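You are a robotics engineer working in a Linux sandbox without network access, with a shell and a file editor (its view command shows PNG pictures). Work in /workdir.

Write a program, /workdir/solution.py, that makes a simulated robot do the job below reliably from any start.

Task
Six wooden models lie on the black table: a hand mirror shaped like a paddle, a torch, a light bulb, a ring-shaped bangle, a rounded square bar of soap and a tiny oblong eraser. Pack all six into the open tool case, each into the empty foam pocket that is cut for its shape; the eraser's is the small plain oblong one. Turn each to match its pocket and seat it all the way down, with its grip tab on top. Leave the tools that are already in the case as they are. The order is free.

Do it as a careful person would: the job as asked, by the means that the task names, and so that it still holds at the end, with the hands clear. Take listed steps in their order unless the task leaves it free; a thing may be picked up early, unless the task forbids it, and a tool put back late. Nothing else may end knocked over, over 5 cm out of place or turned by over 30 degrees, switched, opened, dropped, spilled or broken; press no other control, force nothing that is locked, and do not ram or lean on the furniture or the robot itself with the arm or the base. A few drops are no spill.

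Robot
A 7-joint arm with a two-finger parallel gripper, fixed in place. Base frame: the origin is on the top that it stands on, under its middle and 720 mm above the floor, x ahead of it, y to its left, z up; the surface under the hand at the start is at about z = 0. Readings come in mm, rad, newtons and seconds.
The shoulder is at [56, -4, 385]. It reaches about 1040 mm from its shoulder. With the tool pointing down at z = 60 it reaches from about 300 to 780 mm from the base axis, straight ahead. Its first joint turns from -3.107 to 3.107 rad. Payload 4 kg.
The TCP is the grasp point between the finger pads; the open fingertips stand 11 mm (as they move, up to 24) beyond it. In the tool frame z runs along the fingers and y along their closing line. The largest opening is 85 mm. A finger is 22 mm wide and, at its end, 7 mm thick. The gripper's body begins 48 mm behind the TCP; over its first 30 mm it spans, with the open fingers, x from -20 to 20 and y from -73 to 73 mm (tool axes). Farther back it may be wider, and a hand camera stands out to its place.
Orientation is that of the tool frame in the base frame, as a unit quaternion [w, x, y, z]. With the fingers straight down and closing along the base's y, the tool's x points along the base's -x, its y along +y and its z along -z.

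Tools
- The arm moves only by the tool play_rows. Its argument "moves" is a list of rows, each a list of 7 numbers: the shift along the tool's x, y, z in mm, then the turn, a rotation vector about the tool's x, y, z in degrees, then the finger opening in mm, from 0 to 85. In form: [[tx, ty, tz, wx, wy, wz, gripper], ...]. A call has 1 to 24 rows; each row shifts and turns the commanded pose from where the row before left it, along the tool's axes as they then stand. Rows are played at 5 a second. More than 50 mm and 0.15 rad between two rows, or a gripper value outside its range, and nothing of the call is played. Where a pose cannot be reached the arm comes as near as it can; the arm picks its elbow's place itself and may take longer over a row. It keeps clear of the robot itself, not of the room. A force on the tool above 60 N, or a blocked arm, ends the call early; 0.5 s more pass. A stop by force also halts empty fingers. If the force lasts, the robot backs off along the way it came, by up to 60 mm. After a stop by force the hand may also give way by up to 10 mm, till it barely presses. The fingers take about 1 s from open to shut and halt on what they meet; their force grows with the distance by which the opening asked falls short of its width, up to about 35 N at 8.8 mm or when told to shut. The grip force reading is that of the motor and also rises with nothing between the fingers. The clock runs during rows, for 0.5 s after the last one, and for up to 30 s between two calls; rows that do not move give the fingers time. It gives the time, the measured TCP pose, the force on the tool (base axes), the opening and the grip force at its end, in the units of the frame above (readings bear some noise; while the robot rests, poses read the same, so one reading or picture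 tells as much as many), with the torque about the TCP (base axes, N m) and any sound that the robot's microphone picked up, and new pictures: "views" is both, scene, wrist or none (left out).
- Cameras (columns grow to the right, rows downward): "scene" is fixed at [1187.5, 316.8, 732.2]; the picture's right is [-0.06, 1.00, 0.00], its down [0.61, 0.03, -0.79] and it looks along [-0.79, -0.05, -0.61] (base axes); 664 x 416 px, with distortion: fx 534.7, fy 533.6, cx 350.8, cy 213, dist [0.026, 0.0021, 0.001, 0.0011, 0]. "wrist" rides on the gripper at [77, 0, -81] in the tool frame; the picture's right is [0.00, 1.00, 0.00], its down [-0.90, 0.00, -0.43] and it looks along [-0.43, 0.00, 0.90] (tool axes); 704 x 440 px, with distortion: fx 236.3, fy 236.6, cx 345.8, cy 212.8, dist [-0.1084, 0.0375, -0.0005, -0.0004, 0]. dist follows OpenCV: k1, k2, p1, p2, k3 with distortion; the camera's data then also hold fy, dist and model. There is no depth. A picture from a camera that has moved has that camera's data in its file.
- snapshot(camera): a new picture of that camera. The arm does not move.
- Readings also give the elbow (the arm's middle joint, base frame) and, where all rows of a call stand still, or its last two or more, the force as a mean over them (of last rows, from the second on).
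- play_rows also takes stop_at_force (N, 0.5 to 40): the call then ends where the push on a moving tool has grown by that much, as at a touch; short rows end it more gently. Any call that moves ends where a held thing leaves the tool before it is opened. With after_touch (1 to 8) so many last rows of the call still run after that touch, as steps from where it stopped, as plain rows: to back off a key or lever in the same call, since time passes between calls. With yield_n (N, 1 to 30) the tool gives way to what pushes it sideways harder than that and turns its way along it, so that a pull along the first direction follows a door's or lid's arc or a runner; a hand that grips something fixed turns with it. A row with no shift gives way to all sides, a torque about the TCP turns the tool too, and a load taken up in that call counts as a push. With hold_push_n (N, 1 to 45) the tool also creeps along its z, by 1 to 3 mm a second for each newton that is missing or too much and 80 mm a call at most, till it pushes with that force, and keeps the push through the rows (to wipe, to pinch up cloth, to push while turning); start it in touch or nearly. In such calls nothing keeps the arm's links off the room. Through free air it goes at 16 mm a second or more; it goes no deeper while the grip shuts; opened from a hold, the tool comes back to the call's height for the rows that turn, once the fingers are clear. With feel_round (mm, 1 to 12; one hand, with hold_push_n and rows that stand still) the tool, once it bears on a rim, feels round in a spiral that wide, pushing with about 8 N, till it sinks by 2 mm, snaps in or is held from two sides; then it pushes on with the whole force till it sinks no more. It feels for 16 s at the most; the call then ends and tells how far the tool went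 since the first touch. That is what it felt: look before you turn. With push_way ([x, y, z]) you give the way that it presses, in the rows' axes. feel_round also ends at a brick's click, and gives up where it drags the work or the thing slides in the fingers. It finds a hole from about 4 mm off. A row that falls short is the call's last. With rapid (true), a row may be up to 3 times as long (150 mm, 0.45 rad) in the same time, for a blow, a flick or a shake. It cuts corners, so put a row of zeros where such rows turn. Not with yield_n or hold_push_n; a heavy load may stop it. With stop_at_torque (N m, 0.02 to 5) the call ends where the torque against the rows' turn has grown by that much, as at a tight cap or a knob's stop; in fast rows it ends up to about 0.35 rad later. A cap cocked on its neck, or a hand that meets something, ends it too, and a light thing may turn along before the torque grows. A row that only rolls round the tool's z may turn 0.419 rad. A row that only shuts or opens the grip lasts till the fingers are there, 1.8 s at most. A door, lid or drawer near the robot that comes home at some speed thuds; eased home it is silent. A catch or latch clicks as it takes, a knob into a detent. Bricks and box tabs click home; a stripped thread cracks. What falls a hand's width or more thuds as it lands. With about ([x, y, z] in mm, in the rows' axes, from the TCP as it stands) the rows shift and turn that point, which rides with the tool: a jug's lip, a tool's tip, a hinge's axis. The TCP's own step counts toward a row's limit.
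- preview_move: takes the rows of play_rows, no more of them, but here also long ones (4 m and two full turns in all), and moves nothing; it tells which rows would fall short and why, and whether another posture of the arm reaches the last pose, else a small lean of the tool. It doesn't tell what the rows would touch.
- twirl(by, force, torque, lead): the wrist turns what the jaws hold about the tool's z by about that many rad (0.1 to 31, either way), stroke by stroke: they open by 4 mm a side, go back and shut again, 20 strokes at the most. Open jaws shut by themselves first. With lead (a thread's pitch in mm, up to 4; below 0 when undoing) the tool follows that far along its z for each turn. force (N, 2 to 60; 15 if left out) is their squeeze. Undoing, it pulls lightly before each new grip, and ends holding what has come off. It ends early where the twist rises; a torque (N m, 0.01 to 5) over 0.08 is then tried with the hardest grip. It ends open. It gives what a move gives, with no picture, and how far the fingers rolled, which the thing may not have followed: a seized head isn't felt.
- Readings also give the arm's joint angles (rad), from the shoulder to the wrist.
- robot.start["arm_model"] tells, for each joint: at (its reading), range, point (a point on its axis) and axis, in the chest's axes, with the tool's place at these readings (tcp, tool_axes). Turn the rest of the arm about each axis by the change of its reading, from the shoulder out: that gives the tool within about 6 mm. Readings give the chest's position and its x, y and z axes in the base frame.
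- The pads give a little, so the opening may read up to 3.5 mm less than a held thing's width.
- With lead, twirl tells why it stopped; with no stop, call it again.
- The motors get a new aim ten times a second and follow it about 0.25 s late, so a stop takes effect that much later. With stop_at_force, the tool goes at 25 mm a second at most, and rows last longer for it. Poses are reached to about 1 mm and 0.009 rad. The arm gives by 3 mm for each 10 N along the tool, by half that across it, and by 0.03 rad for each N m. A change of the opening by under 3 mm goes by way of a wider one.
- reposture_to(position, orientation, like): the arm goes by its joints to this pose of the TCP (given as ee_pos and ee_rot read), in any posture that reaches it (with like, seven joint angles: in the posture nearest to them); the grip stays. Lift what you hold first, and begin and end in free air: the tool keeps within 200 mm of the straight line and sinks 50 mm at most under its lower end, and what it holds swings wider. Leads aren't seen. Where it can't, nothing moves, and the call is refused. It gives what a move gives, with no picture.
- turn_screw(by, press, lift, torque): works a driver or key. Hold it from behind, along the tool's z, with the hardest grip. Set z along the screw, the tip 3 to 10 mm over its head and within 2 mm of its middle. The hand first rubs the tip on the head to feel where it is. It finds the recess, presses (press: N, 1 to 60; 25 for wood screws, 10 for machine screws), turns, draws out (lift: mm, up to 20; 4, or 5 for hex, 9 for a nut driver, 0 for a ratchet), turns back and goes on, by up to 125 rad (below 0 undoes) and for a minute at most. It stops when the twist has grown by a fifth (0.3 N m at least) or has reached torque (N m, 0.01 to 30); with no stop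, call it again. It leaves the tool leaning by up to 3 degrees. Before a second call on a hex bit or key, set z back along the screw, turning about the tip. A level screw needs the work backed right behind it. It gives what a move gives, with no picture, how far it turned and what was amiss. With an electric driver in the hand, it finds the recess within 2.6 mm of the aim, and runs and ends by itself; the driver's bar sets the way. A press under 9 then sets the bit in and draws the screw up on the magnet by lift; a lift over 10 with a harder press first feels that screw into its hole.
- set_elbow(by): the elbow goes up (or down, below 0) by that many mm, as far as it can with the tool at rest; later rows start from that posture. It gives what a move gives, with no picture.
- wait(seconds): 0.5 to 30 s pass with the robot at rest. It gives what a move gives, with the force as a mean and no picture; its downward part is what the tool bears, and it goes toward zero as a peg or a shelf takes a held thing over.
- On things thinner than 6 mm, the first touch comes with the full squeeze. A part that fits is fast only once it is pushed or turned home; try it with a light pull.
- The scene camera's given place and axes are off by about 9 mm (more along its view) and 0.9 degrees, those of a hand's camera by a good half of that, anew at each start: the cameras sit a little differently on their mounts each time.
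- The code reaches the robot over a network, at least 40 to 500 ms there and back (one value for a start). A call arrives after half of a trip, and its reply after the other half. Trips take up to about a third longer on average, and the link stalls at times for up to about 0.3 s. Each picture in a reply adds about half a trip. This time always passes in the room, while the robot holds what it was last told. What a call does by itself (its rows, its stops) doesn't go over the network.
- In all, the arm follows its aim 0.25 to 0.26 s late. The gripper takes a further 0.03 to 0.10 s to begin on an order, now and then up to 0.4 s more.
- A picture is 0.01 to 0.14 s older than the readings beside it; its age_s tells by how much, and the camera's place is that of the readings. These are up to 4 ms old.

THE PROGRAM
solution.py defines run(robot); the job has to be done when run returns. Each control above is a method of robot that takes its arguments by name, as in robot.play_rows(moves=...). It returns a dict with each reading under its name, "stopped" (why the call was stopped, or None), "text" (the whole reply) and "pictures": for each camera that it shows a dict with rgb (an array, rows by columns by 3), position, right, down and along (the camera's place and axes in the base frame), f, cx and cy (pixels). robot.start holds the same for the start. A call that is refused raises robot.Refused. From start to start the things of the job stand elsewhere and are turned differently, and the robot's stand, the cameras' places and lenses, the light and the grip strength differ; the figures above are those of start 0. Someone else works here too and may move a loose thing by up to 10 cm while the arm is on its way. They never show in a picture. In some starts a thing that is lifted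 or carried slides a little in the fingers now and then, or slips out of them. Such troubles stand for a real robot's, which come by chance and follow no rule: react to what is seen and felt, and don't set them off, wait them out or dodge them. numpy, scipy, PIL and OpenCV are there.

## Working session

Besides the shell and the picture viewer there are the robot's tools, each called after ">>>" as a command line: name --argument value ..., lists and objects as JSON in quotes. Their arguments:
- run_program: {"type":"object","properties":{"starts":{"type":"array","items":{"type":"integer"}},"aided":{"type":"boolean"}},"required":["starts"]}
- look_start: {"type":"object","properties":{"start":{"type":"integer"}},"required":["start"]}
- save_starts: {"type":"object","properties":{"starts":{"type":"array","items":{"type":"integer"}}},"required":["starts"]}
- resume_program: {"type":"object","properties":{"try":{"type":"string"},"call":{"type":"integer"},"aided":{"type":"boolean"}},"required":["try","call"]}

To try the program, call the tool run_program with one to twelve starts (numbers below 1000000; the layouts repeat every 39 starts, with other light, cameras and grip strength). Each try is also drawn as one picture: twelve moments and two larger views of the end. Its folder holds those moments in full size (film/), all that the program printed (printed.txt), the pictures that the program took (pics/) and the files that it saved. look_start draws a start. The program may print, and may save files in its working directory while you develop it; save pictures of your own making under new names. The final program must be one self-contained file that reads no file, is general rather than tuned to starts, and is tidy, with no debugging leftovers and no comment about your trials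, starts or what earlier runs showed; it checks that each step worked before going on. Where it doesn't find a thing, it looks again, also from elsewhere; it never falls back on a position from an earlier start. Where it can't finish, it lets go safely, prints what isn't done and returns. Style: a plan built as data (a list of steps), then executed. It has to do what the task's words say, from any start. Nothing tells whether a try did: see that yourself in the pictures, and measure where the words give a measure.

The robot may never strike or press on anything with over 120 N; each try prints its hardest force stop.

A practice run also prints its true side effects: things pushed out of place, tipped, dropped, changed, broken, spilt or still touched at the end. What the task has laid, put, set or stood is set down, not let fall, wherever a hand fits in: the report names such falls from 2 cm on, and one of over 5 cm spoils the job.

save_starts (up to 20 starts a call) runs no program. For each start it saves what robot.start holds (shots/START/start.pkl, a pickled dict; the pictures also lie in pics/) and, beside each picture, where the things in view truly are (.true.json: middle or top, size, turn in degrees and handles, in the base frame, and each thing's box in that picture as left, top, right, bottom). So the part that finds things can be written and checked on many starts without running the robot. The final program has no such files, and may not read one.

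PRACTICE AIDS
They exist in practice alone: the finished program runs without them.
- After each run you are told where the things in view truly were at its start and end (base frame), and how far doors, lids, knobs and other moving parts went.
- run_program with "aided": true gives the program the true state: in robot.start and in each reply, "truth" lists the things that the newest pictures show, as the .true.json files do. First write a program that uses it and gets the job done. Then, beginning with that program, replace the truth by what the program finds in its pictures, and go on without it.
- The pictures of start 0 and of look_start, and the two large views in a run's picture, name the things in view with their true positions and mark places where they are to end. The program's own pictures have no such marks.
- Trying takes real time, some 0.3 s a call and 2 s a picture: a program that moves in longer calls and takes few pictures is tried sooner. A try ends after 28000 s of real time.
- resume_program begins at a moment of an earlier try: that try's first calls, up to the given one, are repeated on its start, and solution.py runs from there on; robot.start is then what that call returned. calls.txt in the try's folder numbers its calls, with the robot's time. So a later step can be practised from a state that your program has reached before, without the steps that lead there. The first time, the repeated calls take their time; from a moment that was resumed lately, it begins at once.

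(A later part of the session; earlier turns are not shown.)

```bash
cd /workdir/dev; cat src/d_arm.py; 
```

```text
# ------------------------------------------------------------------------ kinematics and room

STAND = ((-135, -150, -50), (108, 210, 88))
POST = ((-80, 155, 0), (-80, 155, 1500), 38)
COLUMN = ((60, 0, 0), (60, 0, 385), 60)

# The workplace, in the case's frame.
TABLE = ((-730, -60), (390, 920))
CASE_BODY = ((-330, -236, 48), (354, 272, 222))
CASE_BOXES = [
    ((-330, -236, 48), (354, 272, FOAM_TOP)),
    ((-330, 254, 48), (354, 272, 222)),         # walls
    ((-330, -236, 48), (-314, 272, 222)),
    ((340, -236, 48), (354, 272, 222)),
    ((-330, -400, 215), (354, -236, 780)),      # lid
    ((-192, 265, 130), (-142, 284, 215)),       # latches
    ((168, 265, 130), (218, 284, 215)),
    ((-335, -236, -50), (-290, 275, 50)),       # trestles
    ((314, -236, -50), (359, 275, 50)),
    ((-140, 76, 200), (-80, 88, 231)),          # tabs of the packed tools
    ((-199, -74, 200), (-187, -14, 234)),
    ((-92, 149, 200), (-36, 161, 233)),
    ((193, -88, 200), (205, -26, 234)),
    ((241, -18, 200), (253, 38, 234)),
    ((400, -190, -50), (750, 845, 338)),        # shelf beyond the case
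    ((440, -190, 338), (750, 845, 520)),        # things on the shelf
    ((-380, 975, -50), (750, 1000, 520)),       # glass screen
]
CASE_STAYS = [((x, -27, 215), (x, -275, 410), 12) for x in (-311, 336)]

# Gripper body, camera and wrist as balls (x, y, z, radius) in the tool's frame, with 4 mm to spare.
HAND_BALLS = np.array(
    [(0, y, -62, 25) for y in (-50, -25, 0, 25, 50)] + [(0, -50, -42, 25), (0, 50, -42, 25)]
    + [(0, 0, -95, 44), (0, 0, -125, 48), (0, 0, -160, 50), (0, 0, -195, 50), (0, 0, -230, 52),
       (0, 0, -265, 56), (-45, 0, -88, 32), (-45, 0, -112, 32), (85, 0, -98, 28),
       (58, 0, -120, 22), (60, -28, -160, 29), (60, 28, -160, 29), (60, 0, -160, 29)], float)


@dataclass
class Load:
    """A model in the fingers."""
    shape: Shape
    hold: np.ndarray            # the tool's pose in the model's frame, as last seen
    settled: np.ndarray = None  # the same when it was gripped or last slid

    @property
    def points(self):
        return apply(inverse(self.hold), self.shape.cloud)


def hand_balls(gap, load=None):
    """The whole hand as balls, with the points of what it holds."""
    tip = fingertip(gap)
    finger = np.array([(x, gap / 2 + 4, tip - back, 4) for x in (-7, 7) for back in (4, 18, 32)]
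                      + [(0, gap / 2 + 16, tip - 48, 18), (0, min(gap / 2 + 16, 50), -42, 25)])
    held = [np.pad(load.points, ((0, 0), (0, 1)))] if load else []
    return np.vstack([HAND_BALLS, finger, finger * (1, -1, 1, 1), *held])


class Room:
    """Where the case and the models are, and how far points lie from all that must not be hit."""

    def __init__(self, case, models=()):
        self.case, self.models = case, dict(models)

    @property
    def table(self):
        """The case's frame, set level on the table."""
        return flat_pose(*self.case[:2, 3], yaw_of(self.case))

    def without(self, *shapes):
        return Room(self.case, {shape: frame for shape, frame in self.models.items() if shape not in shapes})

    def move_case(self, case):
        """Gives the case a new pose; what lies in it goes along."""
        motion, self.case = case @ inverse(self.case), case
        self.models.update({shape: motion @ frame for shape, frame in self.models.items() if frame[2, 3] > 100})

    def from_things(self, points):
        local = apply(inverse(self.case), points)
        return np.min([box_distance(points, *STAND), rod_distance(points, *POST)]
                      + [box_distance(local, *box) for box in CASE_BOXES]
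                      + [rod_distance(local, *rod) for rod in CASE_STAYS]
                      + [shape.distance(apply(inverse(frame), points)) for shape, frame in self.models.items()],
                      axis=0)

    def clearance(self, tools, balls):
        """For each tool pose, the least distance of the balls from the things, table and column."""
        points = carry(tools, balls[:, :3])
        distances = np.min([self.from_things(points), points[..., 2], rod_distance(points, *COLUMN)], axis=0)
        return (distances - balls[:, 3]).min(1)

    def hides(self, eye, points):
        """Which points are hidden from an eye: on the table by the case or stand, in a pocket by the foam."""
        behind = False
        for frame, box in ((np.eye(4), STAND), (inverse(self.case), CASE_BODY)):
            origin, ends = apply(frame, eye), apply(frame, points)
            rays = ends - origin + 1e-9
            crossings = [(np.array(corner) - origin) / rays for corner in box]
            enters, leaves = np.minimum(*crossings).max(-1), np.maximum(*crossings).min(-1)
            behind = behind | (enters < leaves) & (enters < 1) & (leaves > 0)
        on_foam = origin + rays * (FOAM_TOP - origin[..., 2:]) / rays[..., 2:]
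        cells = np.clip(np.round(on_foam) + 300, 0, 599).astype(int)
        sunk = (ends[..., 2] < FOAM_TOP - 2) & (pocket_map()[cells[..., 1], cells[..., 0]] == 0)
        return behind & ((box_distance(ends, *CASE_BODY) > 0) | sunk)

    def level_under(self, point):
        """The height of the foam or of the table, whichever lies under a point."""
        x, y, _ = apply(inverse(self.case), point)
        in_case = point[2] > 100 and box_distance(np.array([x, y, 100]), *CASE_BODY) < 0
        return apply(self.case, (x, y, FOAM_TOP))[2] if in_case else 0

    def is_seated(self, shape):
        """Whether a model was last seen all the way down in its pocket, tab on top."""
        if shape not in self.models:
            return False
        frame = inverse(self.case) @ self.models[shape]
        spine = [*(shape.corners[[shape.corners[:, 0].argmin(), shape.corners[:, 0].argmax()]] * (1, 0, 1)),
                 shape.tab[:3, 3]]
        points = shape.corners if shape.axle is None else spine
        sunk = np.abs(apply(frame, points) - apply(shape.seat, points))[:, 2].max() < 6.5
        placed = any(np.less(difference(frame, seat), (15, 0.26)).all() for seat in shape.seats)
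        return sunk and placed and tilt_of(frame) < 0.15

    def is_covered(self, shape):
        """Whether a stray model lies over this model's pocket."""
        rim = apply(self.case, foam_edges([pocket_outline(shape)], None)[0] + (0, 0, 5))
        return any(other.distance(apply(inverse(frame), rim)).min() < 0 for other, frame in self.models.items()
                   if other is not shape and not self.is_seated(other))


@cache
def pocket_map():
    """The six pockets, at one cell a mm, with the case's origin in the middle."""
    cells = np.zeros((600, 600), np.uint8)
    for shape in SHAPES:
        fill(cells, pocket_outline(shape) + 300)
    return cells


def axis_turns(axis, angles):
    cross = np.cross(np.eye(3), axis)
    angles = np.asarray(angles)[:, None, None]
    return np.eye(3) + np.sin(angles) * cross + (1 - np.cos(angles)) * (cross @ cross)


class Kinematics:
    """The arm's geometry; every method works on many postures at once."""

    SWIVELS = (0, 0.35, -0.35, 0.7, -0.7, 1.1, -1.1)
    LINK_RADII = np.array([60, 52, 52, 60, 72, 58, 48, 48, 54, 62])
    ELBOW_ROOM = 118            # that the robot itself keeps between its elbow and its post

    def __init__(self, start):
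        model = start["arm_model"]
        chest = pose(start["chest position"], np.array(start["chest axes"]).T)
        self.zero = np.array(model["at"])
        self.low, self.high = np.array(model["range"]).T
        self.low[3] = max(self.low[3], 0.2)     # an arm that is stretched out follows rows badly
        self.points = apply(chest, model["point"])
        self.axes = unit(np.array(model["axis"]) @ chest[:3, :3].T)
        self.tool = chest @ pose(model["tcp"], np.array(model["tool_axes"]).T)
        tools, points, _ = self.forward(np.zeros((1, 7)))
        self.upright = tools[0, :3, :3]
        self.shoulder = np.array([*points[0, 0, :2], points[0, 1, 2]])
        self.upper, self.fore, self.hand = np.diff([*points[0, 1::2, 2], tools[0, 2, 3]])

    def forward(self, joints):
        """Tool poses, and a point on each joint's axis with that axis."""
        turn, shift = np.tile(np.eye(3), (len(joints), 1, 1)), np.zeros((len(joints), 3))
        points, axes = [], []
        for point, axis, angles in zip(self.points, self.axes, (joints - self.zero).T):
            points.append(shift + turn @ point)
            axes.append(turn @ axis)
            turn = turn @ axis_turns(axis, angles)
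            shift = points[-1] - turn @ point
        frames = np.tile(np.eye(4), (len(joints), 1, 1))
        frames[:, :3, :3], frames[:, :3, 3] = turn, shift
        return frames @ self.tool, np.stack(points, 1), np.stack(axes, 1)

    def follow(self, joints, targets, rounds=6):
        """The nearby postures that reach the targets, and whether they do."""
        for count in range(rounds + 1):
            tools, points, axes = self.forward(joints)
            twist = 0.5 * np.cross(tools[:, :3, :3], targets[..., :3, :3], axis=-2).sum(-1)
            error = np.hstack([targets[..., :3, 3] - tools[:, :3, 3], 300 * twist])
            if count == rounds:
                return joints, length(error) < 1
            rates = np.concatenate([np.cross(axes, tools[:, None, :3, 3] - points), 300 * axes], 2)
            gram = rates.transpose(0, 2, 1) @ rates + 25 * np.eye(6)
            step = (rates @ np.linalg.solve(gram, error[..., None]))[..., 0]
            joints = joints + step / np.maximum(1, np.abs(step).max(1, keepdims=True) / 0.5)

    def postures(self, targets):
        """Elbow-up postures for the targets, and the index of the target that each reaches."""
        index = np.repeat(np.arange(len(targets)), 2 * len(self.SWIVELS))
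        q3, flip = np.tile(list(itertools.product(self.SWIVELS, (1, -1))), (len(targets), 1)).T
        goals = np.asarray(targets)[index]
        wrist = goals[:, :3, 3] - self.hand * goals[:, :3, 2] - self.shoulder
        bend = (length(wrist) ** 2 - self.upper ** 2 - self.fore ** 2) / (2 * self.upper * self.fore)
        q4 = np.arccos(np.clip(bend, -1, 1))
        ahead, aside = self.fore * np.sin(q4) * np.array([np.cos(q3), -np.sin(q3)])
        reach = np.sqrt(np.maximum(length(wrist[:, :2]) ** 2 - aside ** 2, 1))
        q2 = np.arctan2(reach, wrist[:, 2]) - np.arctan2(ahead, self.upper + self.fore * np.cos(q4))
        q1 = np.arctan2(wrist[:, 1], wrist[:, 0]) - np.arctan2(aside, reach)
        _, y, z = np.eye(3)
        forearm = axis_turns(z, q1) @ axis_turns(y, q2) @ axis_turns(z, -q3) @ axis_turns(y, q4)
        rest = forearm.transpose(0, 2, 1) @ goals[:, :3, :3] @ self.upright.T
        q5 = -np.arctan2(flip * rest[:, 1, 2], flip * rest[:, 0, 2])
        q6 = flip * np.arccos(np.clip(rest[:, 2, 2], -1, 1))
        q7 = -np.arctan2(flip * rest[:, 2, 1], -flip * rest[:, 2, 0])
        joints = np.stack([q1, q2, q3, q4, q5, q6, q7], 1)
        near = (bend < 1) & (self.slack(joints) > -0.05)
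        joints, good = self.follow(joints[near], goals[near], 4)
        good &= self.slack(joints) > 0.03
        return joints[good], index[near][good]

    def slack(self, joints):
        """How far the nearest joint is from its end."""
        return np.minimum(joints - self.low, self.high - joints).min(-1)

    def strain(self, joints):
        """A cost that grows near the joints' ends, near singular postures and with a swung elbow."""
        room = np.minimum(joints - self.low, self.high - joints)
        return (8 * (np.maximum(0.5 - room, 0) ** 2).sum(1) + 0.3 * joints[:, 2] ** 2
                + 8 * np.maximum(0.4 - np.abs(joints[:, 5]), 0) ** 2)

    def link_clearance(self, joints, room):
        """The least distance of the upper arm, forearm and wrist from the room."""
        _, points, _ = self.forward(joints)
        shares = np.linspace(0.2, 1, 5)[:, None]
        links = np.concatenate([points[:, [a]] + shares * (points[:, [a + 2]] - points[:, [a]])
                                for a in (1, 3)], 1)
        clearance = (np.minimum(room.from_things(links), links[..., 2]) - self.LINK_RADII).min(1)
        return np.minimum(clearance, rod_distance(points[:, 3], *POST) - self.ELBOW_ROOM)
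```

```bash
cd /workdir/dev; cat src/e_plan.py
```

```text
# ---------------------------------------------------------------------------------- planning

STANDOFF = pose((0, 0, -55))    # from a grip back to where the hand takes its last look
HOVER = 45                      # height of a carried model over the foam or table before it is lowered


@dataclass(eq=False)
class Grip:
    hold: np.ndarray            # the tool's pose in the model's frame once the fingers are shut
    reach: np.ndarray           # the same before that; it differs where shutting turns the model
    width: float
    opening: float
    cost: float
    packs: bool = False         # whether it is true and deep enough to seat the model with


@dataclass
class Transfer:
    """How a model gets from where it lies to its pocket, or to a better place on the table."""
    grip: Grip
    ready: np.ndarray           # posture before the grip
    escape: list                # shifts that lift the model clear
    goal: np.ndarray            # the model's pose at the end, in the case's frame
    hover: np.ndarray           # posture over the goal


def tab_grips(shape):
    """Grips across and along the tab, leaning about the closing line."""
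    long, thick, _ = shape.tab_size
    full = min(14.5, (shape.seat @ shape.tab)[2, 3] - FOAM_TOP - 1.5)
    overhang = shape.centre[0] - shape.tab[0, 3]
    balance = np.clip(overhang, min(11 - long / 2, 0), max(long / 2 - 11, 0))
    kinds = [(full, 0), (8, 0), (full, 0.3), (full, -0.3), (full, 0.6), (full, -0.6)]
    for quarter, lean, (depth, twist) in itertools.product(range(4), np.radians(np.arange(-60, 61, 5)), kinds):
        lengthwise, sunk = quarter % 2, depth - 11 * abs(np.sin(lean))
        if sunk < 2 or lengthwise and twist:
            continue
        width, along = (long, 0) if lengthwise else (thick, balance)
        middle = shape.tab @ flat_pose(along, 0, quarter * np.pi / 2) @ TOOL_DOWN
        hold = (middle @ pose((0, 0, 0.7 * sunk), (0, lean, 0))
                @ pose((0, 0, 0.3 * sunk / np.cos(lean) - fingertip(width))))
        lever = 0 if lengthwise else abs(overhang - balance)
        cost = (1.2 * lengthwise + 0.09 * lever + (1.5 if lean > 0 else 3) * lean ** 2 + 4 * abs(twist)
                + 0.5 * (full - depth))
        # A model that hangs off the side of the pads may swing, which a leaning hand's camera cannot see.
        packs = (depth, twist) == kinds[0] and -0.62 < lean < (0.2 if lever > 8 else 1.1)
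        yield Grip(hold, turned_about(middle[:3, 3], (0, 0, twist)) @ hold, width, width + 26 + 25 * abs(twist),
                   cost, packs)


def body_grips(shape):
    """Grips on the body from all round, for a model whose tab is out of reach."""
    depths = (7, 2) if shape.axle is None else (7,)
    for (middle, way, width), side, lean, depth in itertools.product(
            shape.pinches, (0, np.pi), np.radians(np.arange(0, 360, 5 if shape.axle is None else 15)), depths):
        hold = (pose(middle, turn_onto((0, 1, 0), way)) @ pose(turn=(0, lean, 0))
                @ pose((0, 0, depth - fingertip(width)), (0, 0, side)))
        yield Grip(hold, hold, width, width + 14, 6.5 - 0.3 * depth)


def rough_grips(shape, frame):
    """Level grips across the middle of a model as it lies, whatever its faces are like there."""
    probes = np.array(list(itertools.product((-12, 0, 12), np.arange(-46, 47, 2), np.arange(0, -36, -5))))
    for yaw, lean in itertools.product(np.radians(np.arange(0, 360, 15)), np.radians(np.arange(-45, 61, 15))):
        tips = (inverse(frame) @ pose(apply(frame, shape.centre), (0, 0, yaw)) @ pose(turn=(0, np.pi + lean, 0))
                @ pose((0, 0, 2)))
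        inside = probes[shape.close_distance(apply(tips, probes)) < 0.5, 1]
        if len(inside) and 8 < (width := np.ptp(inside) + 1) < 72:
            hold = tips @ pose((0, (inside.min() + inside.max()) / 2, -fingertip(width)))
            yield Grip(hold, hold, width, width + 12, 6 + 0.05 * width)


@cache
def grips_on(shape):
    """All grips in which only the pads touch the model."""
    def fits(grip):
        balls = hand_balls(grip.width + 3)
        return (shape.close_distance(apply(grip.hold, balls[:, :3])) > balls[:, 3] - 1.5).all()

    return list(filter(fits, [*tab_grips(shape), *body_grips(shape)]))


def clears_table(frame, grip, margin):
    """Whether the hand, open or shut, stays above the table with this grip on a model that lies so."""
    up = (frame @ grip.hold)[2]
    return up[2] < -0.2 and all((balls[:, :3] @ up[:3] + up[3] - balls[:, 3]).min() > margin
                                for balls in map(hand_balls, (grip.width, grip.opening)))


@cache
def stages(shape):
    """The poses in which a model can be let go on the table, best first.

    Each comes with the grips that suit it, and those among them that lead on to a better pose.
    """
    steady = [rest for rest in shape.rests if apply(rest, shape.centre)[2] < shape.centre[2] + 22]
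    result, useful = [], {grip: 0 for grip in grips_on(shape) if grip.packs}
    for frame in [steady[0], *shape.tilts, *steady[1:]]:
        grips = [grip for grip in grips_on(shape) if clears_table(frame, grip, 3.5)]
        stays = any(frame is rest for rest in steady)
        onward = {grip: useful[grip] for grip in grips if grip in useful and stays}
        if onward or not stays:
            result.append((frame, set(grips), onward))
            useful = dict.fromkeys(grips, 3 * tilt_of(frame)) | useful
    return result


def rise_over(shape, frame):
    """How far a model is lifted from where it lies or is to lie."""
    lowest = apply(frame, shape.corners)[:, 2].min()
    return HOVER + (max(FOAM_TOP - lowest, 0) if lowest > 100 else 0)


class Planner:
    """Chooses postures, routes, viewpoints and grips."""

    JOINT_WEIGHTS = np.array([1, 1, 0.8, 0.8, 0.6, 0.6, 0.4])

    def __init__(self, kinematics):
        self.kinematics = kinematics

    def effort(self, a, b):
        return length((a - b) * self.JOINT_WEIGHTS)

    def route(self, room, start, goal, gap, load=None):
        """Postures from start to goal, such that even moves of the joints between them hit nothing."""
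        nodes = np.vstack([start, goal, self.waypoints(start, goal)])
        ends, at_ends = self.margins(room, nodes[:2], gap, load)

        def free(joints):
            # A tight place at either end may be left and entered, on a way that widens.
            places, margins = self.margins(room, joints, gap, load)
            away = length(places[:, None] - ends)[..., None]
            wanted = np.minimum((at_ends - (2, 6, 0.2) + (0.08, 0.4, 0) * away).min(1), (22, 95, 0.8))
            return (margins > wanted).all(1)

        nodes = np.vstack([nodes[:2], nodes[2:][free(nodes[2:])]])
        costs, checked = self.effort(nodes[:, None], nodes) + 0.2, set()
        while len(checked) < 400:
            totals, following = dijkstra(costs, indices=1, return_predecessors=True)
            if np.isinf(totals[0]):
                break
            path = [0]
            while path[-1] != 1:
                path.append(following[path[-1]])
            for a, b in set(itertools.pairwise(path)) - checked:
                checked.add((a, b))
                if not free(np.linspace(nodes[a], nodes[b], 7 + int(self.effort(nodes[a], nodes[b]) / 0.03))).all():
                    costs[a, b] = costs[b, a] = np.inf
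                    costs[[a, b]] += 0.002 * len(checked)       # so that other waypoints get their turn
                    break
            else:
                return nodes[path]
        return None

    def waypoints(self, start, goal):
        """Postures above and beside the direct way."""
        seeds = np.linspace(start, goal, 4)
        tools = self.kinematics.forward(seeds)[0]
        targets = np.array([shifted(tool, (x, y, z)) for tool in tools
                            for x, y in ((0, 0), (90, 0), (-90, 0), (0, 90), (0, -90))
                            for z in (tools[[0, -1], 2, 3].max() - tool[2, 3], 40, 130, 250, 380)])
        joints, _ = self.kinematics.follow(np.repeat(seeds, len(targets) // len(seeds), 0), targets)
        reared = [seeds - angle * np.eye(7)[1] for angle in (0.15, 0.35, 0.6)]
        high = [seeds * (1, 0, 0, 0, 1, 1, 1) + (0, q2, 0, q4, 0, 0, 0) for q2, q4 in ((0.3, 1.3), (-0.1, 1.5))]
        joints = np.vstack([joints, *reared, *high])
        return joints[self.kinematics.slack(joints) > 0.02]

    def margins(self, room, joints, gap, load):
        """The tool's places, each with the least clearance, the height over the table and how level a load is."""
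        tools, balls = self.kinematics.forward(joints)[0], hand_balls(gap, load)
        clearance = np.minimum(room.clearance(tools, balls), self.kinematics.link_clearance(joints, room))
        height = (carry(tools, balls[:, :3])[..., 2] - balls[:, 3]).min(1)
        level = tools[:, 2, :3] @ load.hold[2, :3] if load else np.ones(len(tools))
        return tools[:, :3, 3], np.column_stack([clearance, height, level])

    def viewpoints(self, room, joints, mount, point, distance, slant, earlier, margin):
        """Postures that show a point from about this distance and slant, unlike earlier views; best first."""
        sight = np.array([-np.sin(0.2), 0, np.cos(0.2)])
        turns = Rotation.from_euler("ZYX", list(itertools.product(
            np.radians(np.arange(0, 360, 22.5)), np.pi + np.array([-0.4, -0.1, 0.2, 0.5, 0.8, 1.05]),
            (-0.5, 0, 0.5)))).as_matrix()
        tools = np.array([pose(point - turn @ (mount[:3, 3] + distance * sight), turn) for turn in turns])
        tools = tools[room.clearance(tools, hand_balls(85)) > margin]
        rays = tools[:, :3, :3] @ sight
        around = point + prism(arc(0, 0, distance / 5, count=7), 0)
        costs = (3 * np.abs(np.arccos(np.clip(-rays[:, 2], -1, 1)) - slant)
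                 + 6 * room.hides(carry(tools, mount[None, :3, 3]), around).mean(1))
        for view in earlier:
            costs += 2.5 * np.exp(-(length(rays - unit(point - view.eye[:3, 3])) / 0.55) ** 2)
            costs += 1.2 * np.exp(-length(tools[:, :3, 1] - view.carrier[:3, 1]) ** 2)
        postures, index = self.kinematics.postures(tools)
        costs = costs[index] + self.kinematics.strain(postures) + 0.5 * self.effort(postures, joints)
        clear = self.kinematics.link_clearance(postures, room) > margin
        return postures[clear][np.argsort(costs[clear])]

    def stances(self, room, tools, backs, gaps):
        """For each tool pose, the best posture at the pose from which the hand glides in, and its cost."""
        costs, best = np.full(len(tools), np.inf), np.zeros((len(tools), 7))
        clear = np.zeros(len(tools), bool)
        for gap in set(gaps):
            same = np.equal(gaps, gap)
            clear[same] = np.minimum(*(room.clearance(frames[same], hand_balls(gap))
                                       for frames in (tools, backs))) > 0
        outer, index = self.kinematics.postures(backs[clear])
        index = np.flatnonzero(clear)[index]
        inner, good = self.kinematics.follow(outer, tools[index])
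        links = np.minimum(*(self.kinematics.link_clearance(joints, room) for joints in (inner, outer)))
        good &= (self.kinematics.slack(inner) > 0.03) & (links > 8)
        values = (np.maximum(self.kinematics.strain(inner), self.kinematics.strain(outer))
                  + 1.5 * ramp(links, 50, 8) ** 2 + 2 * ramp(room.clearance(tools, HAND_BALLS), 20, 0)[index] ** 2)
        for k in np.flatnonzero(good):
            if values[k] < costs[index[k]]:
                costs[index[k]], best[index[k]] = values[k], outer[k]
        return costs, best

    def picks(self, room, frame, grips):
        tools = frame @ np.array([grip.reach for grip in grips])
        costs, postures = self.stances(room, tools, tools @ STANDOFF, [grip.opening for grip in grips])
        return costs + [grip.cost for grip in grips], postures

    def places(self, room, shape, goal, grips):
        tools = room.case @ goal @ np.array([grip.hold for grip in grips])
        return self.stances(room, tools, raised(tools, rise_over(shape, goal)), [grip.width + 14 for grip in grips])

    def escape(self, room, shape, frame, grip, posture):
        """Shifts that lift a gripped model, out from under the case if need be, and the posture after them."""
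        tool, load = frame @ grip.reach, Load(shape, grip.hold)
        balls = hand_balls(grip.width, load)
        ways = prism(arc(0, 0, 1, count=13)[:-1], 0) @ room.case[:3, :3].T
        for span in (0, 25, 50, 80, 120, 170):
            options = []
            for way in span * ways[:12 if span else 1]:
                shifts = [np.array([0, 0, 12]), way + (0, 0, 12), way + (0, 0, rise_over(shape, frame))]
                track = np.vstack([np.linspace(a, b, 6) for a, b in itertools.pairwise(shifts)])
                tools = np.array([shifted(tool, shift) for shift in track])
                clearance = room.clearance(tools, balls)
                overhead = room.from_things(apply(tool, load.points) + way + (0, 0, 140)).min()
                if overhead < 12 or clearance.min() < min(clearance[0], 6) - 1:
                    continue
                joints, reached = self.kinematics.follow(np.tile(posture, (len(tools), 1)), tools, 8)
                if (reached.all() and self.kinematics.slack(joints).min() > 0
                        and self.kinematics.link_clearance(joints, room).min() > 8):
                    options.append((min(overhead, 30) + clearance.mean(), shifts, joints[-1]))
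            if options:
                return max(options, key=lambda option: option[0])[1:]
        return None, None

    def transfer(self, room, shape, frame, picks, goals):
        """The easiest way, if there is one, from a pick to a goal; both come with their costs."""
        options = []
        for goal, goal_cost in goals if picks else ():
            places = zip(*self.places(room, shape, goal, [grip for _, _, grip in picks]))
            options += [(cost + more + goal_cost + 0.2 * self.effort(ready, hover), grip, ready, goal, hover)
                        for (cost, ready, grip), (more, hover) in zip(picks, places)
                        if np.isfinite(more + goal_cost)]
        for _, grip, ready, goal, hover in sorted(options, key=lambda option: option[0])[:12]:
            shifts, lifted = self.escape(room, shape, frame, grip, ready)
            if shifts and self.route(room, lifted, hover, grip.width, Load(shape, grip.hold)) is not None:
                return Transfer(grip, ready, shifts, goal, hover)
        return None

    def free_places(self, room, shape, frame, stage):
        """Clear places on the table, the handiest first, each as the poses in which the model fits there."""
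        spots = apply(room.table, grid((-520, 400), (220, 740), 40, 0).reshape(-1, 3))
        space = np.minimum(*(room.from_things(spots + (0, 0, z)) for z in (10, 60)))
        costs = (np.abs(length(spots[:, :2] - self.kinematics.shoulder[:2]) - 540)
                 + 0.3 * length(spots - frame[:3, 3]) - 2 * np.minimum(space, shape.radius + 70))
        tried = []
        for spot in spots[np.argsort(costs)]:
            if all(length(spot - other) > 90 for other in tried):
                tried.append(spot)
                goals = np.array([pose(spot, (0, 0, yaw)) @ stage for yaw in np.radians(np.arange(0, 360, 30))])
                clear = room.from_things(carry(goals, shape.cloud)).min(1) > 30
                if clear.any():
                    yield inverse(room.case) @ goals[clear]

    def staging(self, room, shape, frame, picks, stage, onward):
        """A transfer to a place on the table where the onward grips, given with their costs, are in reach."""
        grips = sorted(onward, key=lambda grip: onward[grip] + grip.cost)[:24]
        later = [onward[grip] for grip in grips]
        for goals in itertools.islice(self.free_places(room, shape, frame, stage), 6 if picks else 0):
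            costs = [(self.picks(room, room.case @ goal, grips)[0] + later).min() if grips else 0 for goal in goals]
            if found := self.transfer(room, shape, frame, picks[:40], zip(goals, costs)):
                return found
        return None

    def possible_picks(self, room, frame, grips, failed):
        """Cost, posture and grip for the grips in reach, best first; a kind that keeps failing comes last."""
        def doubt(grip):
            return 3 * max(sum(difference(other.hold, grip.hold)[1] < 0.5 for other in failed) - 1, 0)

        grips = [grip for grip in grips if clears_table(frame, grip, 1.5)]
        picks = zip(*self.picks(room, frame, grips), grips) if grips else ()
        return sorted(((cost + doubt(grip), ready, grip) for cost, ready, grip in picks if np.isfinite(cost)),
                      key=lambda pick: pick[0])

    def transfers(self, room, shape, failed=()):
        """Straight to the pocket where one grip serves both ends; else to the table, as upright as can be."""
        frame, room = room.models[shape], room.without(shape)
        picks = self.possible_picks(room, frame, grips_on(shape), failed)
        yield self.transfer(room, shape, frame, [pick for pick in picks if pick[2].packs],
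                            [(seat, 0) for seat in shape.seats])
        for stage, suited, onward in stages(shape):
            if stage is shape.rests[0]:
                to_seat = np.min([self.places(room, shape, seat, onward)[0] for seat in shape.seats], axis=0)
                onward = dict(zip(onward, to_seat))
            yield self.staging(room, shape, frame, [pick for pick in picks if pick[2] in suited], stage, onward)
        picks += self.possible_picks(room, frame, rough_grips(shape, frame), failed)
        yield self.staging(room, shape, frame, picks, shape.on_table(frame[:3, :3]), {})
```

```bash
cd /workdir/dev; cat src/f_job.py
```

```text
# --------------------------------------------------------------------------------- the robot

class Arm:
    """Drives the robot and keeps its latest reading."""

    STILL = [0.0] * 6

    def __init__(self, robot):
        self.robot, self.reading = robot, robot.start
        self.aim, self.opening = self.tool, 85      # what the tool and the fingers were last told
        self.kinematics = Kinematics(robot.start)
        self.given_mount = inverse(self.tool) @ picture_pose(robot.start["pictures"]["wrist"])
        self.camera = Camera(self.given_mount)

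    @property
    def tool(self):
        return tool_pose(self.reading)

    @property
    def joints(self):
        return np.array(self.reading["joint angles"])

    @property
    def gap(self):
        return self.reading["finger_gap"]

    def note(self, reading):
        self.reading = reading
        if reading["stopped"]:
            self.aim = self.tool
        return not reading["stopped"]

    def play(self, rows, **options):
        """Plays rows with the fingers as last told; True if nothing stopped them."""
        moves = [[*map(float, row), float(self.opening)] for row in rows]
        return self.note(self.robot.play_rows(moves=moves, **options))

    def set_fingers(self, opening):
        if opening != self.opening:
            self.opening = min(opening, 85)
            self.play([self.STILL] * 2)

    def glide(self, target, step=8, **options):
        """Moves the tool straight to a pose, by this many mm a row; True if nothing stopped it."""
        way, self.aim = inverse(self.aim) @ target, target
        shift, turn = way[:3, 3], turn_vector(way)
        count = 1 + int(max(length(shift), 150 * length(turn)) / step)
        track = [pose(share * shift, share * turn) for share in np.linspace(0, 1, count + 1)]
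        moves = [inverse(a) @ b for a, b in itertools.pairwise(track)]
        rows = [[*move[:3, 3], *np.degrees(turn_vector(move))] for move in moves] + [self.STILL]
        return all(self.play(rows[k:k + 24], **options) for k in range(0, len(rows), 24))

    def swing(self, joints, halvings=2):
        """Goes a short way by the joints, in parts if the robot refuses the whole; True if nothing stopped it."""
        tool = self.kinematics.forward(joints[None])[0][0]
        orientation = np.roll(Rotation.from_matrix(tool[:3, :3]).as_quat(), 1)
        try:
            reading = self.robot.reposture_to(position=tool[:3, 3].tolist(), orientation=orientation.tolist(),
                                              like=joints.tolist())
        except self.robot.Refused:
            if not halvings:
                return self.glide(tool, 15)
            return all(self.swing(goal, halvings - 1) for goal in ((self.joints + joints) / 2, joints))
        self.aim = tool
        return self.note(reading)

    def wrist_view(self):
        self.play([self.STILL], views="wrist")
        picture = self.reading["pictures"]["wrist"]
        carrier = pose(self.reading["ee_pos"], picture_pose(picture)[:3, :3] @ self.given_mount[:3, :3].T)
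        return View(picture, self.camera, carrier, self.gap)

    def scene_view(self):
        picture = self.robot.snapshot(camera="scene")["pictures"]["scene"]
        return View(picture, Camera(np.eye(4)), picture_pose(picture))


# ----------------------------------------------------------------------------------- the job

# Places to look at, in the case's frame.
FOAM_MIDDLE = (20, 40, FOAM_TOP)
TABLE_SPOTS = [(60, 560, 0), (-40, 430, 0), (-250, 580, 0), (-470, 330, 0)]
OUTER_SPOTS = [(-520, 650, 0), (-500, 120, 0), (-200, 780, 0), (180, 760, 0), (240, 380, 0), (-200, 330, 0)]
NUDGES = [(0, 0), (0, 0), (2, 0), (-2, 0), (0, 2), (0, -2)]


class Job:
    """The steps of the job. Each raises Setback if it has not worked."""

    def __init__(self, robot):
        self.arm = Arm(robot)
        self.planner = Planner(self.arm.kinematics)
        self.room = self.load = self.transfer = self.way_back = None
        self.close_views = []
        self.lost_at = {}
        self.failed = {shape: [] for shape in SHAPES}

    # Moving and looking

    def travel(self, goals, replans=3):
        """Goes to the first of these postures to which there is a clear route."""
        routes = (self.planner.route(self.room, self.arm.joints, goal, self.arm.gap, self.load) for goal in goals)
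        route = next((route for route in routes if route is not None), None)
        if route is None:
            raise Setback("the arm finds no clear way")
        for start, end in itertools.pairwise(route):
            for joints in np.linspace(start, end, 2 + int(np.abs(end - start).max() / 0.8))[1:]:
                self.check_move(self.arm.swing(joints))
                if replans and np.abs(self.arm.joints - joints).max() > 0.25:
                    return self.travel(goals, replans - 1)

    def check_move(self, finished):
        if self.load and self.arm.gap < min(1.0, self.transfer.grip.width - 4):
            shape, self.load = self.load.shape, None
            self.lost_at[shape] = self.arm.tool[:3, 3]
            raise Setback("it slipped out of the fingers")
        if not finished:
            raise Setback(f"the arm was stopped ({self.arm.reading['stopped']})")

    def look(self, point, distance, slants, earlier=(), margin=25):
        """The earlier views and, for each slant from the vertical, a new one of the point."""
        views = list(earlier)
        for slant in slants:
            self.travel(self.planner.viewpoints(self.room, self.arm.joints, self.arm.camera.mount, point,
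                                                distance, slant, views, margin)[:60:5])
            views.append(self.arm.wrist_view())
        return views

    def take_stock(self, views, level, wanted, worst_lie):
        """Finds the wanted models in the views, and others that have plainly left their places."""
        for shape, frame in self.room.models.items():
            if shape not in wanted and not level and frame[2, 3] < 100:
                fit = judge(views, partial(shape_edges, shape), frame, self.room)
                if fit.seen > 0.8 and fit.score < 0.3:
                    wanted = [*wanted, shape]
        found = find_models(wanted, views, self.room, level, worst_lie)
        self.room.models.update(found)
        return found

    def missing(self):
        return [shape for shape in SHAPES if shape not in self.room.models]

    def unpacked(self):
        return [shape for shape in SHAPES if not (self.room and self.room.is_seated(shape))]

    # Finding the case and the models

    def spot_case(self):
        """Finds the case roughly, in the fixed camera's picture or else in the hand's."""
        for take_view in (self.arm.scene_view, self.arm.wrist_view):
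            view = take_view()
            case, match = spot_case(view, flat_pose(400, 0, 0), 850, np.radians(np.arange(0, 360, 5)), 8)
            if match > 0.35:
                case = fit_case([view], case, (20, 20, 0.1, 1e-3, 1e-3, 0.05), (10, 8, 5), SHAPES).frame
                self.room = Room(case, self.room.models if self.room else ())
                return
        raise Setback("the case is not in sight")

    def measure_case(self):
        """Measures the case from several sides, and with it the hand camera's mount and colour cast."""
        self.arm.set_fingers(85)
        views = self.look(apply(self.room.case, FOAM_MIDDLE), 380, [0.25], margin=70)
        self.room.case, match = spot_case(views[0], self.room.case, 100, np.radians(np.arange(-6, 7, 1.5)), 4)
        if match < 0.35:
            raise Setback("the hand's camera does not find the case")
        views = self.look(apply(self.room.case, FOAM_MIDDLE), 290, [0.55, 0.15, 0.55], views, margin=40)
        foam = apply(self.room.case, grid((-300, 195), (330, 240), 10, FOAM_TOP))
        red, _, blue = np.median(np.vstack([sample(view.rgb, view.project(foam))[view.shows(foam)]
                                            for view in views]), 0)
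        self.arm.camera.blue_gain = red / blue
        for view in views:
            view.develop()
        for reaches in ((16, 14, 12, 10, 8), (8, 6, 6, 4), (4, 3, 2, 2)):
            fit = fit_case(views, self.room.case, (10, 10, 5, 0.01, 0.01, 0.05), reaches, self.unpacked(),
                           mount_spread=(5, 5, 6, 0.01, 0.01, 0.01))
            self.room.case = fit.frame
        if fit.score < GOOD_FIT:
            self.arm.camera.mount = self.arm.given_mount
            raise Setback("the pockets do not match the pictures")

    def survey_table(self):
        views = []
        for count, spot in enumerate(TABLE_SPOTS + OUTER_SPOTS, 1):
            views += self.look(apply(self.room.table, spot), 430, [0.3], views[-1:])[-1:]
            if count >= len(TABLE_SPOTS) and count % 2 == 0:
                self.take_stock(views, 0, self.missing(), UPRIGHT)
                self.take_stock(views, 0, self.missing(), TIPPED)
                if not self.missing():
                    return

    def search(self, shape):
        """Looks for a model that is not where it was: near there first, then everywhere."""
        points = list(apply(self.room.case, [*TABLE_SPOTS, FOAM_MIDDLE, *OUTER_SPOTS]))
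        if shape in self.lost_at:
            last = self.lost_at[shape]
            points = [last, *sorted(points, key=lambda point: length((point - last)[:2]))]
        for point in points:
            if shape in self.room.models:
                return
            self.arm.set_fingers(85)
            level = self.room.level_under(point)
            with suppress(Setback):
                self.take_stock(self.look((*point[:2], level), 370, [0.25, 0.5]), level, [shape], ASKEW)
        if shape not in self.room.models:
            raise DeadEnd("it is nowhere to be seen")

    def inspect(self, shape):
        """Measures a model from close by."""
        point = self.lost_at[shape] = apply(self.room.models[shape], shape.centre)
        self.arm.set_fingers(85)
        self.close_views = []
        for slants in ([0.5, 0.6], [0.3]):
            self.close_views = self.look(point, 185 + 0.4 * shape.radius, slants, self.close_views)
            found = self.take_stock(self.close_views, self.room.level_under(point), [shape], ASKEW)
            if shape in found and tilt_of(found[shape]) < 0.15:
                return
        if shape not in found:
            del self.room.models[shape]
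            raise Setback("it is no longer where it was")

    # Moving one model

    def choose_grip(self, shape):
        if self.room.is_covered(shape):
            raise DeadEnd("another model lies over its pocket")
        self.transfer = next(filter(None, self.planner.transfers(self.room, shape, self.failed[shape])), None)
        if not self.transfer:
            raise DeadEnd("no grip on it can be reached")
        self.failed[shape].append(self.transfer.grip)       # till it has served

    def approach(self, shape):
        """Brings the open fingers in front of the model and sees that it is still there."""
        self.arm.set_fingers(self.transfer.grip.opening)
        self.travel([self.transfer.ready])
        views = [view.clear_of(self.room.without(shape)) for view in (self.arm.wrist_view(), *self.close_views)]
        frame = self.room.models[shape]
        fit = fit_model(shape, views[:1], frame, self.room, SLIDING)
        away = length(apply(fit.frame, shape.centre) - apply(frame, shape.centre))
        if fit.seen > 0.2 and (fit.score < 0.4 or away > 5 and fit.score > GOOD_FIT):
            raise Setback("it has been moved")
        self.room.models[shape] = fit_model(shape, views, frame, self.room).frame

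    def grasp(self, shape):
        grip = self.transfer.grip
        target = self.room.models[shape] @ grip.reach
        self.check_move(self.arm.glide(target, 5, stop_at_force=12) or difference(self.arm.tool, target)[0] < 4)
        miss = (inverse(target) @ self.arm.tool)[:3, 3] * (1, 0, 1)
        self.arm.set_fingers(0)
        if not max(grip.width - 6, 1) < self.arm.gap < grip.width + 4:
            width = self.arm.gap
            self.arm.set_fingers(grip.opening)
            raise Setback(f"the fingers shut to {width:.0f} mm instead of {grip.width:.0f} mm")
        self.load = Load(shape, grip.hold @ pose(miss), grip.hold @ pose(miss))

    def lift(self, shape):
        tool, shifts = self.arm.tool, self.transfer.escape
        below = shifted(self.room.models.pop(shape), shifts[-1] * (1, 1, 0))
        self.way_back = None
        for shift in shifts if shifts[-1][:2].any() else shifts[-1:]:
            self.check_move(self.arm.glide(shifted(tool, shift)))
        below = below @ self.transfer.grip.reach @ inverse(self.transfer.grip.hold)
        self.way_back = replace(self.transfer, goal=inverse(self.room.case) @ below, hover=self.arm.joints)
        self.measure_load()
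        if difference(self.load.hold, self.transfer.grip.hold)[0] > 7:
            raise Setback("it has slid in the fingers")

    def measure_load(self):
        """Sees how the model sits in the fingers; returns the rest of the view."""
        view, load = self.arm.wrist_view(), self.load
        self.check_move(True)
        fit, slid = fit_held_model(load.shape, view.clear_of(self.room), view.carrier @ inverse(load.settled),
                                   self.room)
        load.hold = inverse(fit.frame) @ view.carrier
        if slid:
            load.settled = load.hold
        view.free &= ~view.cover(load.shape.parts, fit.frame)
        return view

    def carry(self, shape):
        self.travel([self.transfer.hover])

    def tool_over_goal(self, height):
        return raised(self.room.case @ self.transfer.goal @ self.load.hold, height)

    def track_case(self, views):
        """Corrects the case's pose by the pockets that these views show."""
        fit = fit_case(views, self.room.case, (1, 1, 0.2, 5e-4, 5e-4, 0.003), (6, 4, 3), self.unpacked())
        if fit.score < 0.4 and fit.seen > 0.1:
            case, _ = spot_case(views[0], self.room.case, 110, np.radians(np.arange(-21, 22, 1.5)), 4)
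            fit = fit_case(views, case, (8, 8, 0.2, 5e-4, 5e-4, 0.03), (12, 8, 6, 4, 3), self.unpacked())
        if fit.score > GOOD_FIT:
            self.room.move_case(fit.frame)

    def align(self, height):
        """Brings the model this high over its goal, measuring it and the pockets in the same pictures."""
        views = []
        for _ in range(3):
            views.append(self.measure_load())
            if self.transfer.goal[2, 3] > 100:
                self.track_case(views)
            target = self.tool_over_goal(height)
            close = np.less(difference(self.arm.tool, target), (3, 0.04)).all()
            self.arm.glide(target, 5, stop_at_force=8)
            self.check_move(True)
            if close:
                return

    def lower(self, nudge):
        """Lowers the model till it stands; returns how far that is above its goal."""
        seated = shifted(self.tool_over_goal(0), self.room.case[:3, :2] @ nudge)
        if any(nudge):
            self.arm.glide(raised(seated, self.arm.aim[2, 3] - seated[2, 3]))
        if self.arm.glide(raised(seated, 8), 2, stop_at_force=5):
            self.arm.glide(raised(seated, -12), 1, stop_at_force=5)
        self.check_move(True)
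        return self.arm.tool[2, 3] - seated[2, 3]

    def set_down(self, shape):
        """Sets the model down, afresh if it stops short; well inside its pocket it needs no third try."""
        depth = rise_over(shape, self.transfer.goal) - HOVER
        for count, nudge in enumerate(NUDGES):
            self.align(depth + 8)
            if self.lower(nudge) < (max(0.55 * depth, 10) if count else 5.5):
                return
            rise = self.tool_over_goal(depth + 12)[2, 3] - self.arm.aim[2, 3]
            self.check_move(self.arm.glide(raised(self.arm.aim, max(rise, 5))))
        raise Setback("it does not go all the way down")

    def release(self, shape):
        """Opens the fingers and draws them up along their pads."""
        frame = self.room.models[shape] = self.arm.tool @ inverse(self.load.hold)
        self.load = None
        self.arm.set_fingers(self.transfer.grip.width + 14)
        closing = self.arm.tool[:3, 1]
        upward = unit((0, 0, 1) - closing[2] * closing)
        self.check_move(self.arm.glide(shifted(self.arm.tool, rise_over(shape, frame) * upward)))

    def confirm(self, shape):
        """Sees from two sides how the model has come to lie."""
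        frame = self.room.models[shape]
        self.failed[shape].clear()
        if frame[2, 3] > 100:
            self.arm.set_fingers(85)
            views = self.look(apply(frame, shape.centre), 200, [0.5], [self.arm.wrist_view()])
            fit = fit_model(shape, [view.clear_of(self.room.without(shape)) for view in views], frame, self.room)
            self.room.models[shape] = fit.frame
            if fit.score < GOOD_FIT:
                self.lost_at[shape] = self.room.models.pop(shape)[:3, 3]
            if not self.room.is_seated(shape):
                raise Setback("it is not all the way down in its pocket")

    def recover(self):
        """After a setback: sets down what is held, if possible where it came from, and backs away."""
        if self.load and self.way_back:
            self.transfer, self.way_back = self.way_back, None
            with suppress(Setback):
                self.check_move(self.arm.glide(raised(self.arm.aim, 30), stop_at_force=10))
                self.carry(self.load.shape)
        if self.load:
            drop = self.arm.tool[2, 3] - self.room.level_under(self.arm.tool[:3, 3])
            self.arm.glide(raised(self.arm.aim, -drop), 2, stop_at_force=5)
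            self.release(self.load.shape)
        elif self.room and self.room.clearance(self.arm.tool[None], hand_balls(85))[0] < 10:
            ways_out = np.array([self.arm.aim @ STANDOFF, raised(self.arm.aim, 55), self.arm.aim])
            self.arm.glide(ways_out[self.room.clearance(ways_out, hand_balls(85)).argmax()], stop_at_force=10)

    # Finishing

    def review(self):
        """Looks over the case; a model that is not as it was left counts as unpacked again."""
        self.arm.set_fingers(85)
        views = self.look(apply(self.room.case, FOAM_MIDDLE), 300, [0.15, 0.45])
        for shape in set(SHAPES) - set(self.unpacked()):
            fit = fit_model(shape, views, self.room.models[shape], self.room)
            if fit.score < GOOD_FIT or np.greater(difference(fit.frame, self.room.models[shape]), (6, 0.15)).any():
                with suppress(Setback):
                    self.confirm(shape)

    def withdraw(self):
        self.look(apply(self.room.case, (0, 200, FOAM_TOP)), 380, [0.2], margin=60)


# ---------------------------------------------------------------------------------- the plan

@dataclass
class Task:
    name: str
    steps: list
    shape: Shape = None         # the model that the steps pack
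    attempts: int = 3
    essential: bool = False     # nothing can follow if it fails


MOVE_MODEL = [Job.search, Job.inspect, Job.choose_grip, Job.approach, Job.grasp, Job.lift, Job.carry,
              Job.set_down, Job.release, Job.confirm]
PACKING = [Task(f"pack the {shape.name}", MOVE_MODEL, shape, attempts=10) for shape in SHAPES]
PLAN = [
    Task("find the case", [Job.spot_case, Job.measure_case], essential=True),
    Task("survey the table", [Job.survey_table]),
    *PACKING,
    Task("check the case", [Job.review]),
    *PACKING,                   # whatever is still not in its pocket
    Task("withdraw", [Job.withdraw]),
]


def perform(job, task):
    """Goes through a task's steps, afresh after each setback; True once it is done."""
    subject = [task.shape] if task.shape else []
    for _ in range(task.attempts):
        try:
            for step in task.steps:
                if task.shape and step is not Job.confirm and job.room.is_seated(task.shape):
                    return True
                step(job, *subject)
            if not task.shape or job.room.is_seated(task.shape):
                return True
        except Exception as setback:
            print(f"{task.name}: {setback}")
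            with suppress(Exception):
                job.recover()
            if isinstance(setback, DeadEnd) and task.shape:
                break
    return False


def run(robot):
    job = Job(robot)
    for task in PLAN:
        if not perform(job, task) and task.essential:
            break
    left = [shape.name for shape in job.unpacked()]
    print(f"Not packed: {', '.join(left)}." if left else "All six models are in their pockets.")
```

```bash
cd /workdir/dev; cat wrap.py drop.py cs.py; ls /workdir/runs | tail -30
```

```text
# ======================================================================= development wrapper
import pickle as _pickle, time as _time, traceback as _tb
_NAMES={'mirror':'wooden hand mirror','torch':'wooden torch','soap':'wooden soap bar','eraser':'wooden eraser','bulb':'wooden light bulb','bangle':'wooden bangle'}
_MID={'mirror':18,'torch':29,'soap':19.5,'eraser':15.5,'bulb':38,'bangle':16}
_LOG=[];_TXT=[]
def _note(*a): _TXT.append(f'[{len(_LOG)-1}] '+' '.join(map(str,a)))
def _r(v,n=1): return np.round(np.asarray(v,float),n).tolist()
def _err(A,B):
    D=inverse(B)@A;return _r(np.r_[D[:3,3],np.degrees(turn_vector(D))])
def _truth(name):
    for _,_,r in _LOG[::-1]:
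        if r.get('pictures'):
            return next((x for x in r.get('truth') or [] if x['name']==name),None)
def _vs(shape,F):
    t=_truth(_NAMES[shape.name]);c=apply(F,(0,0,_MID[shape.name]))
    if not t: return f'at {_r(c,0)} yaw {np.degrees(yaw_of(F)):.0f} tilt {np.degrees(tilt_of(F)):.1f}'
    return f"est-true {_r(c-t['centre'])} yaw {(np.degrees(yaw_of(F))-t['yaw']+45)%90-45:.1f} tilt {np.degrees(tilt_of(F)):.1f}/{t['tilt']} true {t['centre']} z {t['foot_top_z']}"
class _Rec:
    def __init__(s,robot): s._r=robot;s.start=robot.start;s.Refused=robot.Refused;s._keep('start',{},robot.start)
    def _keep(s,n,k,r):
        r=dict(r);r['pictures']={c:{**{a:b for a,b in p.items() if a!='rgb'},'png':cv2.imencode('.png',np.asarray(p['rgb']))[1]} for c,p in (r.get('pictures') or {}).items()}
        _LOG.append((n,k,r))
    def __getattr__(s,n):
        def f(**k):
            try: r=getattr(s._r,n)(**k)
            except s.Refused as e:
                _LOG.append((n,k,{'refused':str(e)}));_note('REFUSED',n,e);raise
            s._keep(n,k,r)
            for l in r['text'].split('\n'):
                if 'sound' in l or 'heard' in l: _note('SOUND',l)
            if r.get('stopped'): _note('stopped',n,'touch' if 'as much as was asked' in r['stopped'] else r['stopped'],'F',r.get('wrist_force'),'gap',r.get('finger_gap'))
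            if n=='reposture_to' and np.abs(np.subtract(r['joint angles'],k['like'])).max()>.15: _note('QERR',_r(np.subtract(r['joint angles'],k['like']),2))
            return r
        return f
def _spy(name,after=None):
    g=getattr(Job,name)
    def f(job,*a,**k):
        t=_time.process_time()
        try: out=g(job,*a,**k)
        except Setback as e: _note('SETBACK',name,e);raise
        except Exception: _note('BUG',_tb.format_exc());print('BUG',_tb.format_exc()[-400:]);raise
        if name not in('lift','release'): _note(name,a[0].name if a and isinstance(a[0],Shape) else '',f"t={job.arm.reading['time_s']:.0f} cpu={_time.process_time()-t:.1f}",after(job,*a) if after else '')
        return out
    f.__name__=name;setattr(Job,name,f);return f
def _case(job):
    t=_truth('mirror pocket')
    return (_err(job.room.case,flat_pose(*t['top'][:2],np.radians(t['yaw']))@flat_pose(6,96.8,0)) if t else _err(job.room.case,np.eye(4))),'mount',_err(job.arm.camera.mount,job.arm.given_mount)
def _model(job,sh): return _vs(sh,job.room.models[sh]) if sh in job.room.models else None
def _grip(job,sh):
    t=job.transfer;g=t.grip;h=inverse(sh.tab)@g.hold
    return f"w={g.width:.0f} lean={np.degrees(np.arcsin(h[2,0])):.0f} twist={difference(g.hold,g.reach)[1]:.1f} esc={_r(t.escape[-1],0)} goal={_r(t.goal[:3,3],0)} tilt={np.degrees(tilt_of(t.goal)):.0f} ready={_r(t.ready)} hover={_r(t.hover)}"
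_SP={'spot_case':_case,'measure_case':_case,'survey_table':lambda j:[s.name for s in j.missing()],'inspect':_model,'choose_grip':_grip,'approach':_model,
 'grasp':lambda j,s:(j.arm.gap,j.arm.reading['finger_force'],j.arm.reading['wrist_force']),
 'measure_load':lambda j:(_err(inverse(j.load.hold)@j.transfer.grip.hold@pose((0,0,16)),pose((0,0,16))),_vs(j.load.shape,j.arm.tool@inverse(j.load.hold)),j.arm.gap,_HELD[0]),
 'align':lambda j,s:(_case(j)[0],round(float(_LAST[0]),2)),'lower':lambda j,*s:(_err(j.arm.tool@inverse(j.load.hold),j.room.case@j.transfer.goal),j.arm.reading['wrist_force']),
 'confirm':lambda j,s:(_model(j,s),'seat',_err(j.room.models[s],j.room.case@j.transfer.goal),round(float(_LAST[0]),2)),'recover':None,'review':None,'lift':None,'release':None,'search':None}
_NEW={n:_spy(n,a) for n,a in _SP.items() if hasattr(Job,n)}
for _t in globals().get('PLAN',[]): _t.steps[:]=[_NEW.get(s.__name__,s) for s in _t.steps]
_LAST=[0];_refine=refine
def refine(*a,**k):
    f=_refine(*a,**k);_LAST[0]=f.score;return f
_HELD=[0];_fit_held=fit_held_model
def fit_held_model(*a):
    f,s=_fit_held(*a);_HELD[0]=f'{f.score:.2f}/{f.seen:.1f}'+' SLID'*s;return f,s
_run=run
def run(robot):
    try: _run(_Rec(robot))
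    except Exception: _note(_tb.format_exc());print(_tb.format_exc()[-600:])
    finally:
        _pickle.dump(_LOG,open('log.pkl','wb'));open('notes.txt','w').write('\n'.join(_TXT)+'\n')

# ======================================================================= development: own drops, to practise recovery
_carry=Job.carry;_DROPPED=set();_RNG=[]
def carry_and_drop(job,shape):
    if shape in _DROPPED or job.transfer.goal[2,3]<100: return _carry(job,shape)
    if not _RNG: _RNG.append(np.random.default_rng(int(abs(_LOG[0][2]['pictures']['scene']['position'][0])*1000)))
    _DROPPED.add(shape)
    route=job.planner.route(job.room,job.arm.joints,job.transfer.hover,job.arm.gap,job.load)
    path=np.vstack([np.linspace(a,b,2+int(np.abs(b-a).max()/.05)) for a,b in itertools.pairwise(route)])
    job.travel([path[int(_RNG[0].uniform(.25,1)*(len(path)-1))]])
    _note('DROP',shape.name,_r(apply(inverse(job.room.case),job.arm.tool[:3,3]),0))
    job.arm.set_fingers(job.transfer.grip.width+12);job.arm.set_fingers(0);job.check_move(True)
carry_and_drop.__name__='carry'
MOVE_MODEL[MOVE_MODEL.index(_carry)]=carry_and_drop
_print=print
def print(*a):
    if 'slipped' not in str(a[0]): _print(*a)
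"""search cases: cs.py make runs... collects the first search views after every drop; cs.py [filter] replays them"""
from ep import *
import sys
MID={'mirror':18,'torch':29,'soap':19.5,'eraser':15.5,'bulb':38,'bangle':16}
def make(run):
    L,N,m0,cam,case=setup(run);os.makedirs('cases',exist_ok=True)
    for i,t in N:
        if t.startswith('grasp'): n=t.split()[1]
        if t.startswith('DROP') or 'held thing left' in t or 'no longer' in t:
            sh=S[n];P=pics(L,i+1,min(i+90,len(L)-1))
            for a,b in zip(P[::2],P[1::2]):
                tt=tr(L,a,sh)
                if tt and tr(L,b,sh) and all(length(mkview(L[k][2],cam,m0).eye[:3,3]-tt['centre'])<520 for k in (a,b)):
                    seated=[o.name for o in SHAPES if o is not sh and (x:=tr(L,a,o) or tr(L,b,o)) and length(apply(case@o.seat,(0,0,MID[o.name]))-x['centre'])<7]
                    pickle.dump(([L[k][2] for k in (a,b)],m0,cam.mount,cam.blue_gain,case,seated,tt),open(f'cases/{run}_{a}_{n}.pkl','wb'));break
def get(f):
    R,m0,mount,gain,case,seated,t=pickle.load(open(f,'rb'));cam=Camera(mount,gain)
    return S[f[:-4].split('_')[-1]],[mkview(r,cam,m0) for r in R],Room(case,{S[n]:case@S[n].seat for n in seated}),t
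def files(pats): return sorted({f for p in pats or [''] for f in glob.glob(f'cases/*{p}*')})
if __name__=='__main__':
  if sys.argv[1:2]==['make']:
    for r in sys.argv[2:]:
        for d in sorted(glob.glob(f'../runs/{r}*')): make(d[8:])
  else:
    ims=[];labs=[];T=[]
    for f in files(sys.argv[1:]):
        sh,V,room,t=get(f);t0=time.time();F=find_models([sh],V,room,room.level_under(np.array(t['centre'])),ASKEW).get(sh);T.append(time.time()-t0)
        e=999 if F is None else length(apply(F,(0,0,MID[sh.name]))-t['centre']);d=-1 if F is None else np.degrees(tilt_of(F))
        if e>6 or abs(d-t['tilt'])>12:
            print(f[6:-4].replace('_start','_'),apply(inverse(room.case),t['centre']).round(),f"t{t['tilt']}",'NONE' if F is None else f'err {e:.0f} t{d:.0f}',f'{T[-1]:.0f}s',flush=True)
    print(len(T),np.mean(T).round(1))
003_start19
004_start27
004_start3
004_start6
005_start0
006_start10
006_start12
006_start26
006_start4
006_start5
006_start9
007_start1
007_start14
007_start2
007_start7
008_start7
009_start7
010_start10
010_start11
010_start13
010_start15
010_start16
010_start17
010_start18
010_start8
011_start20
011_start21
011_start23
011_start25
```

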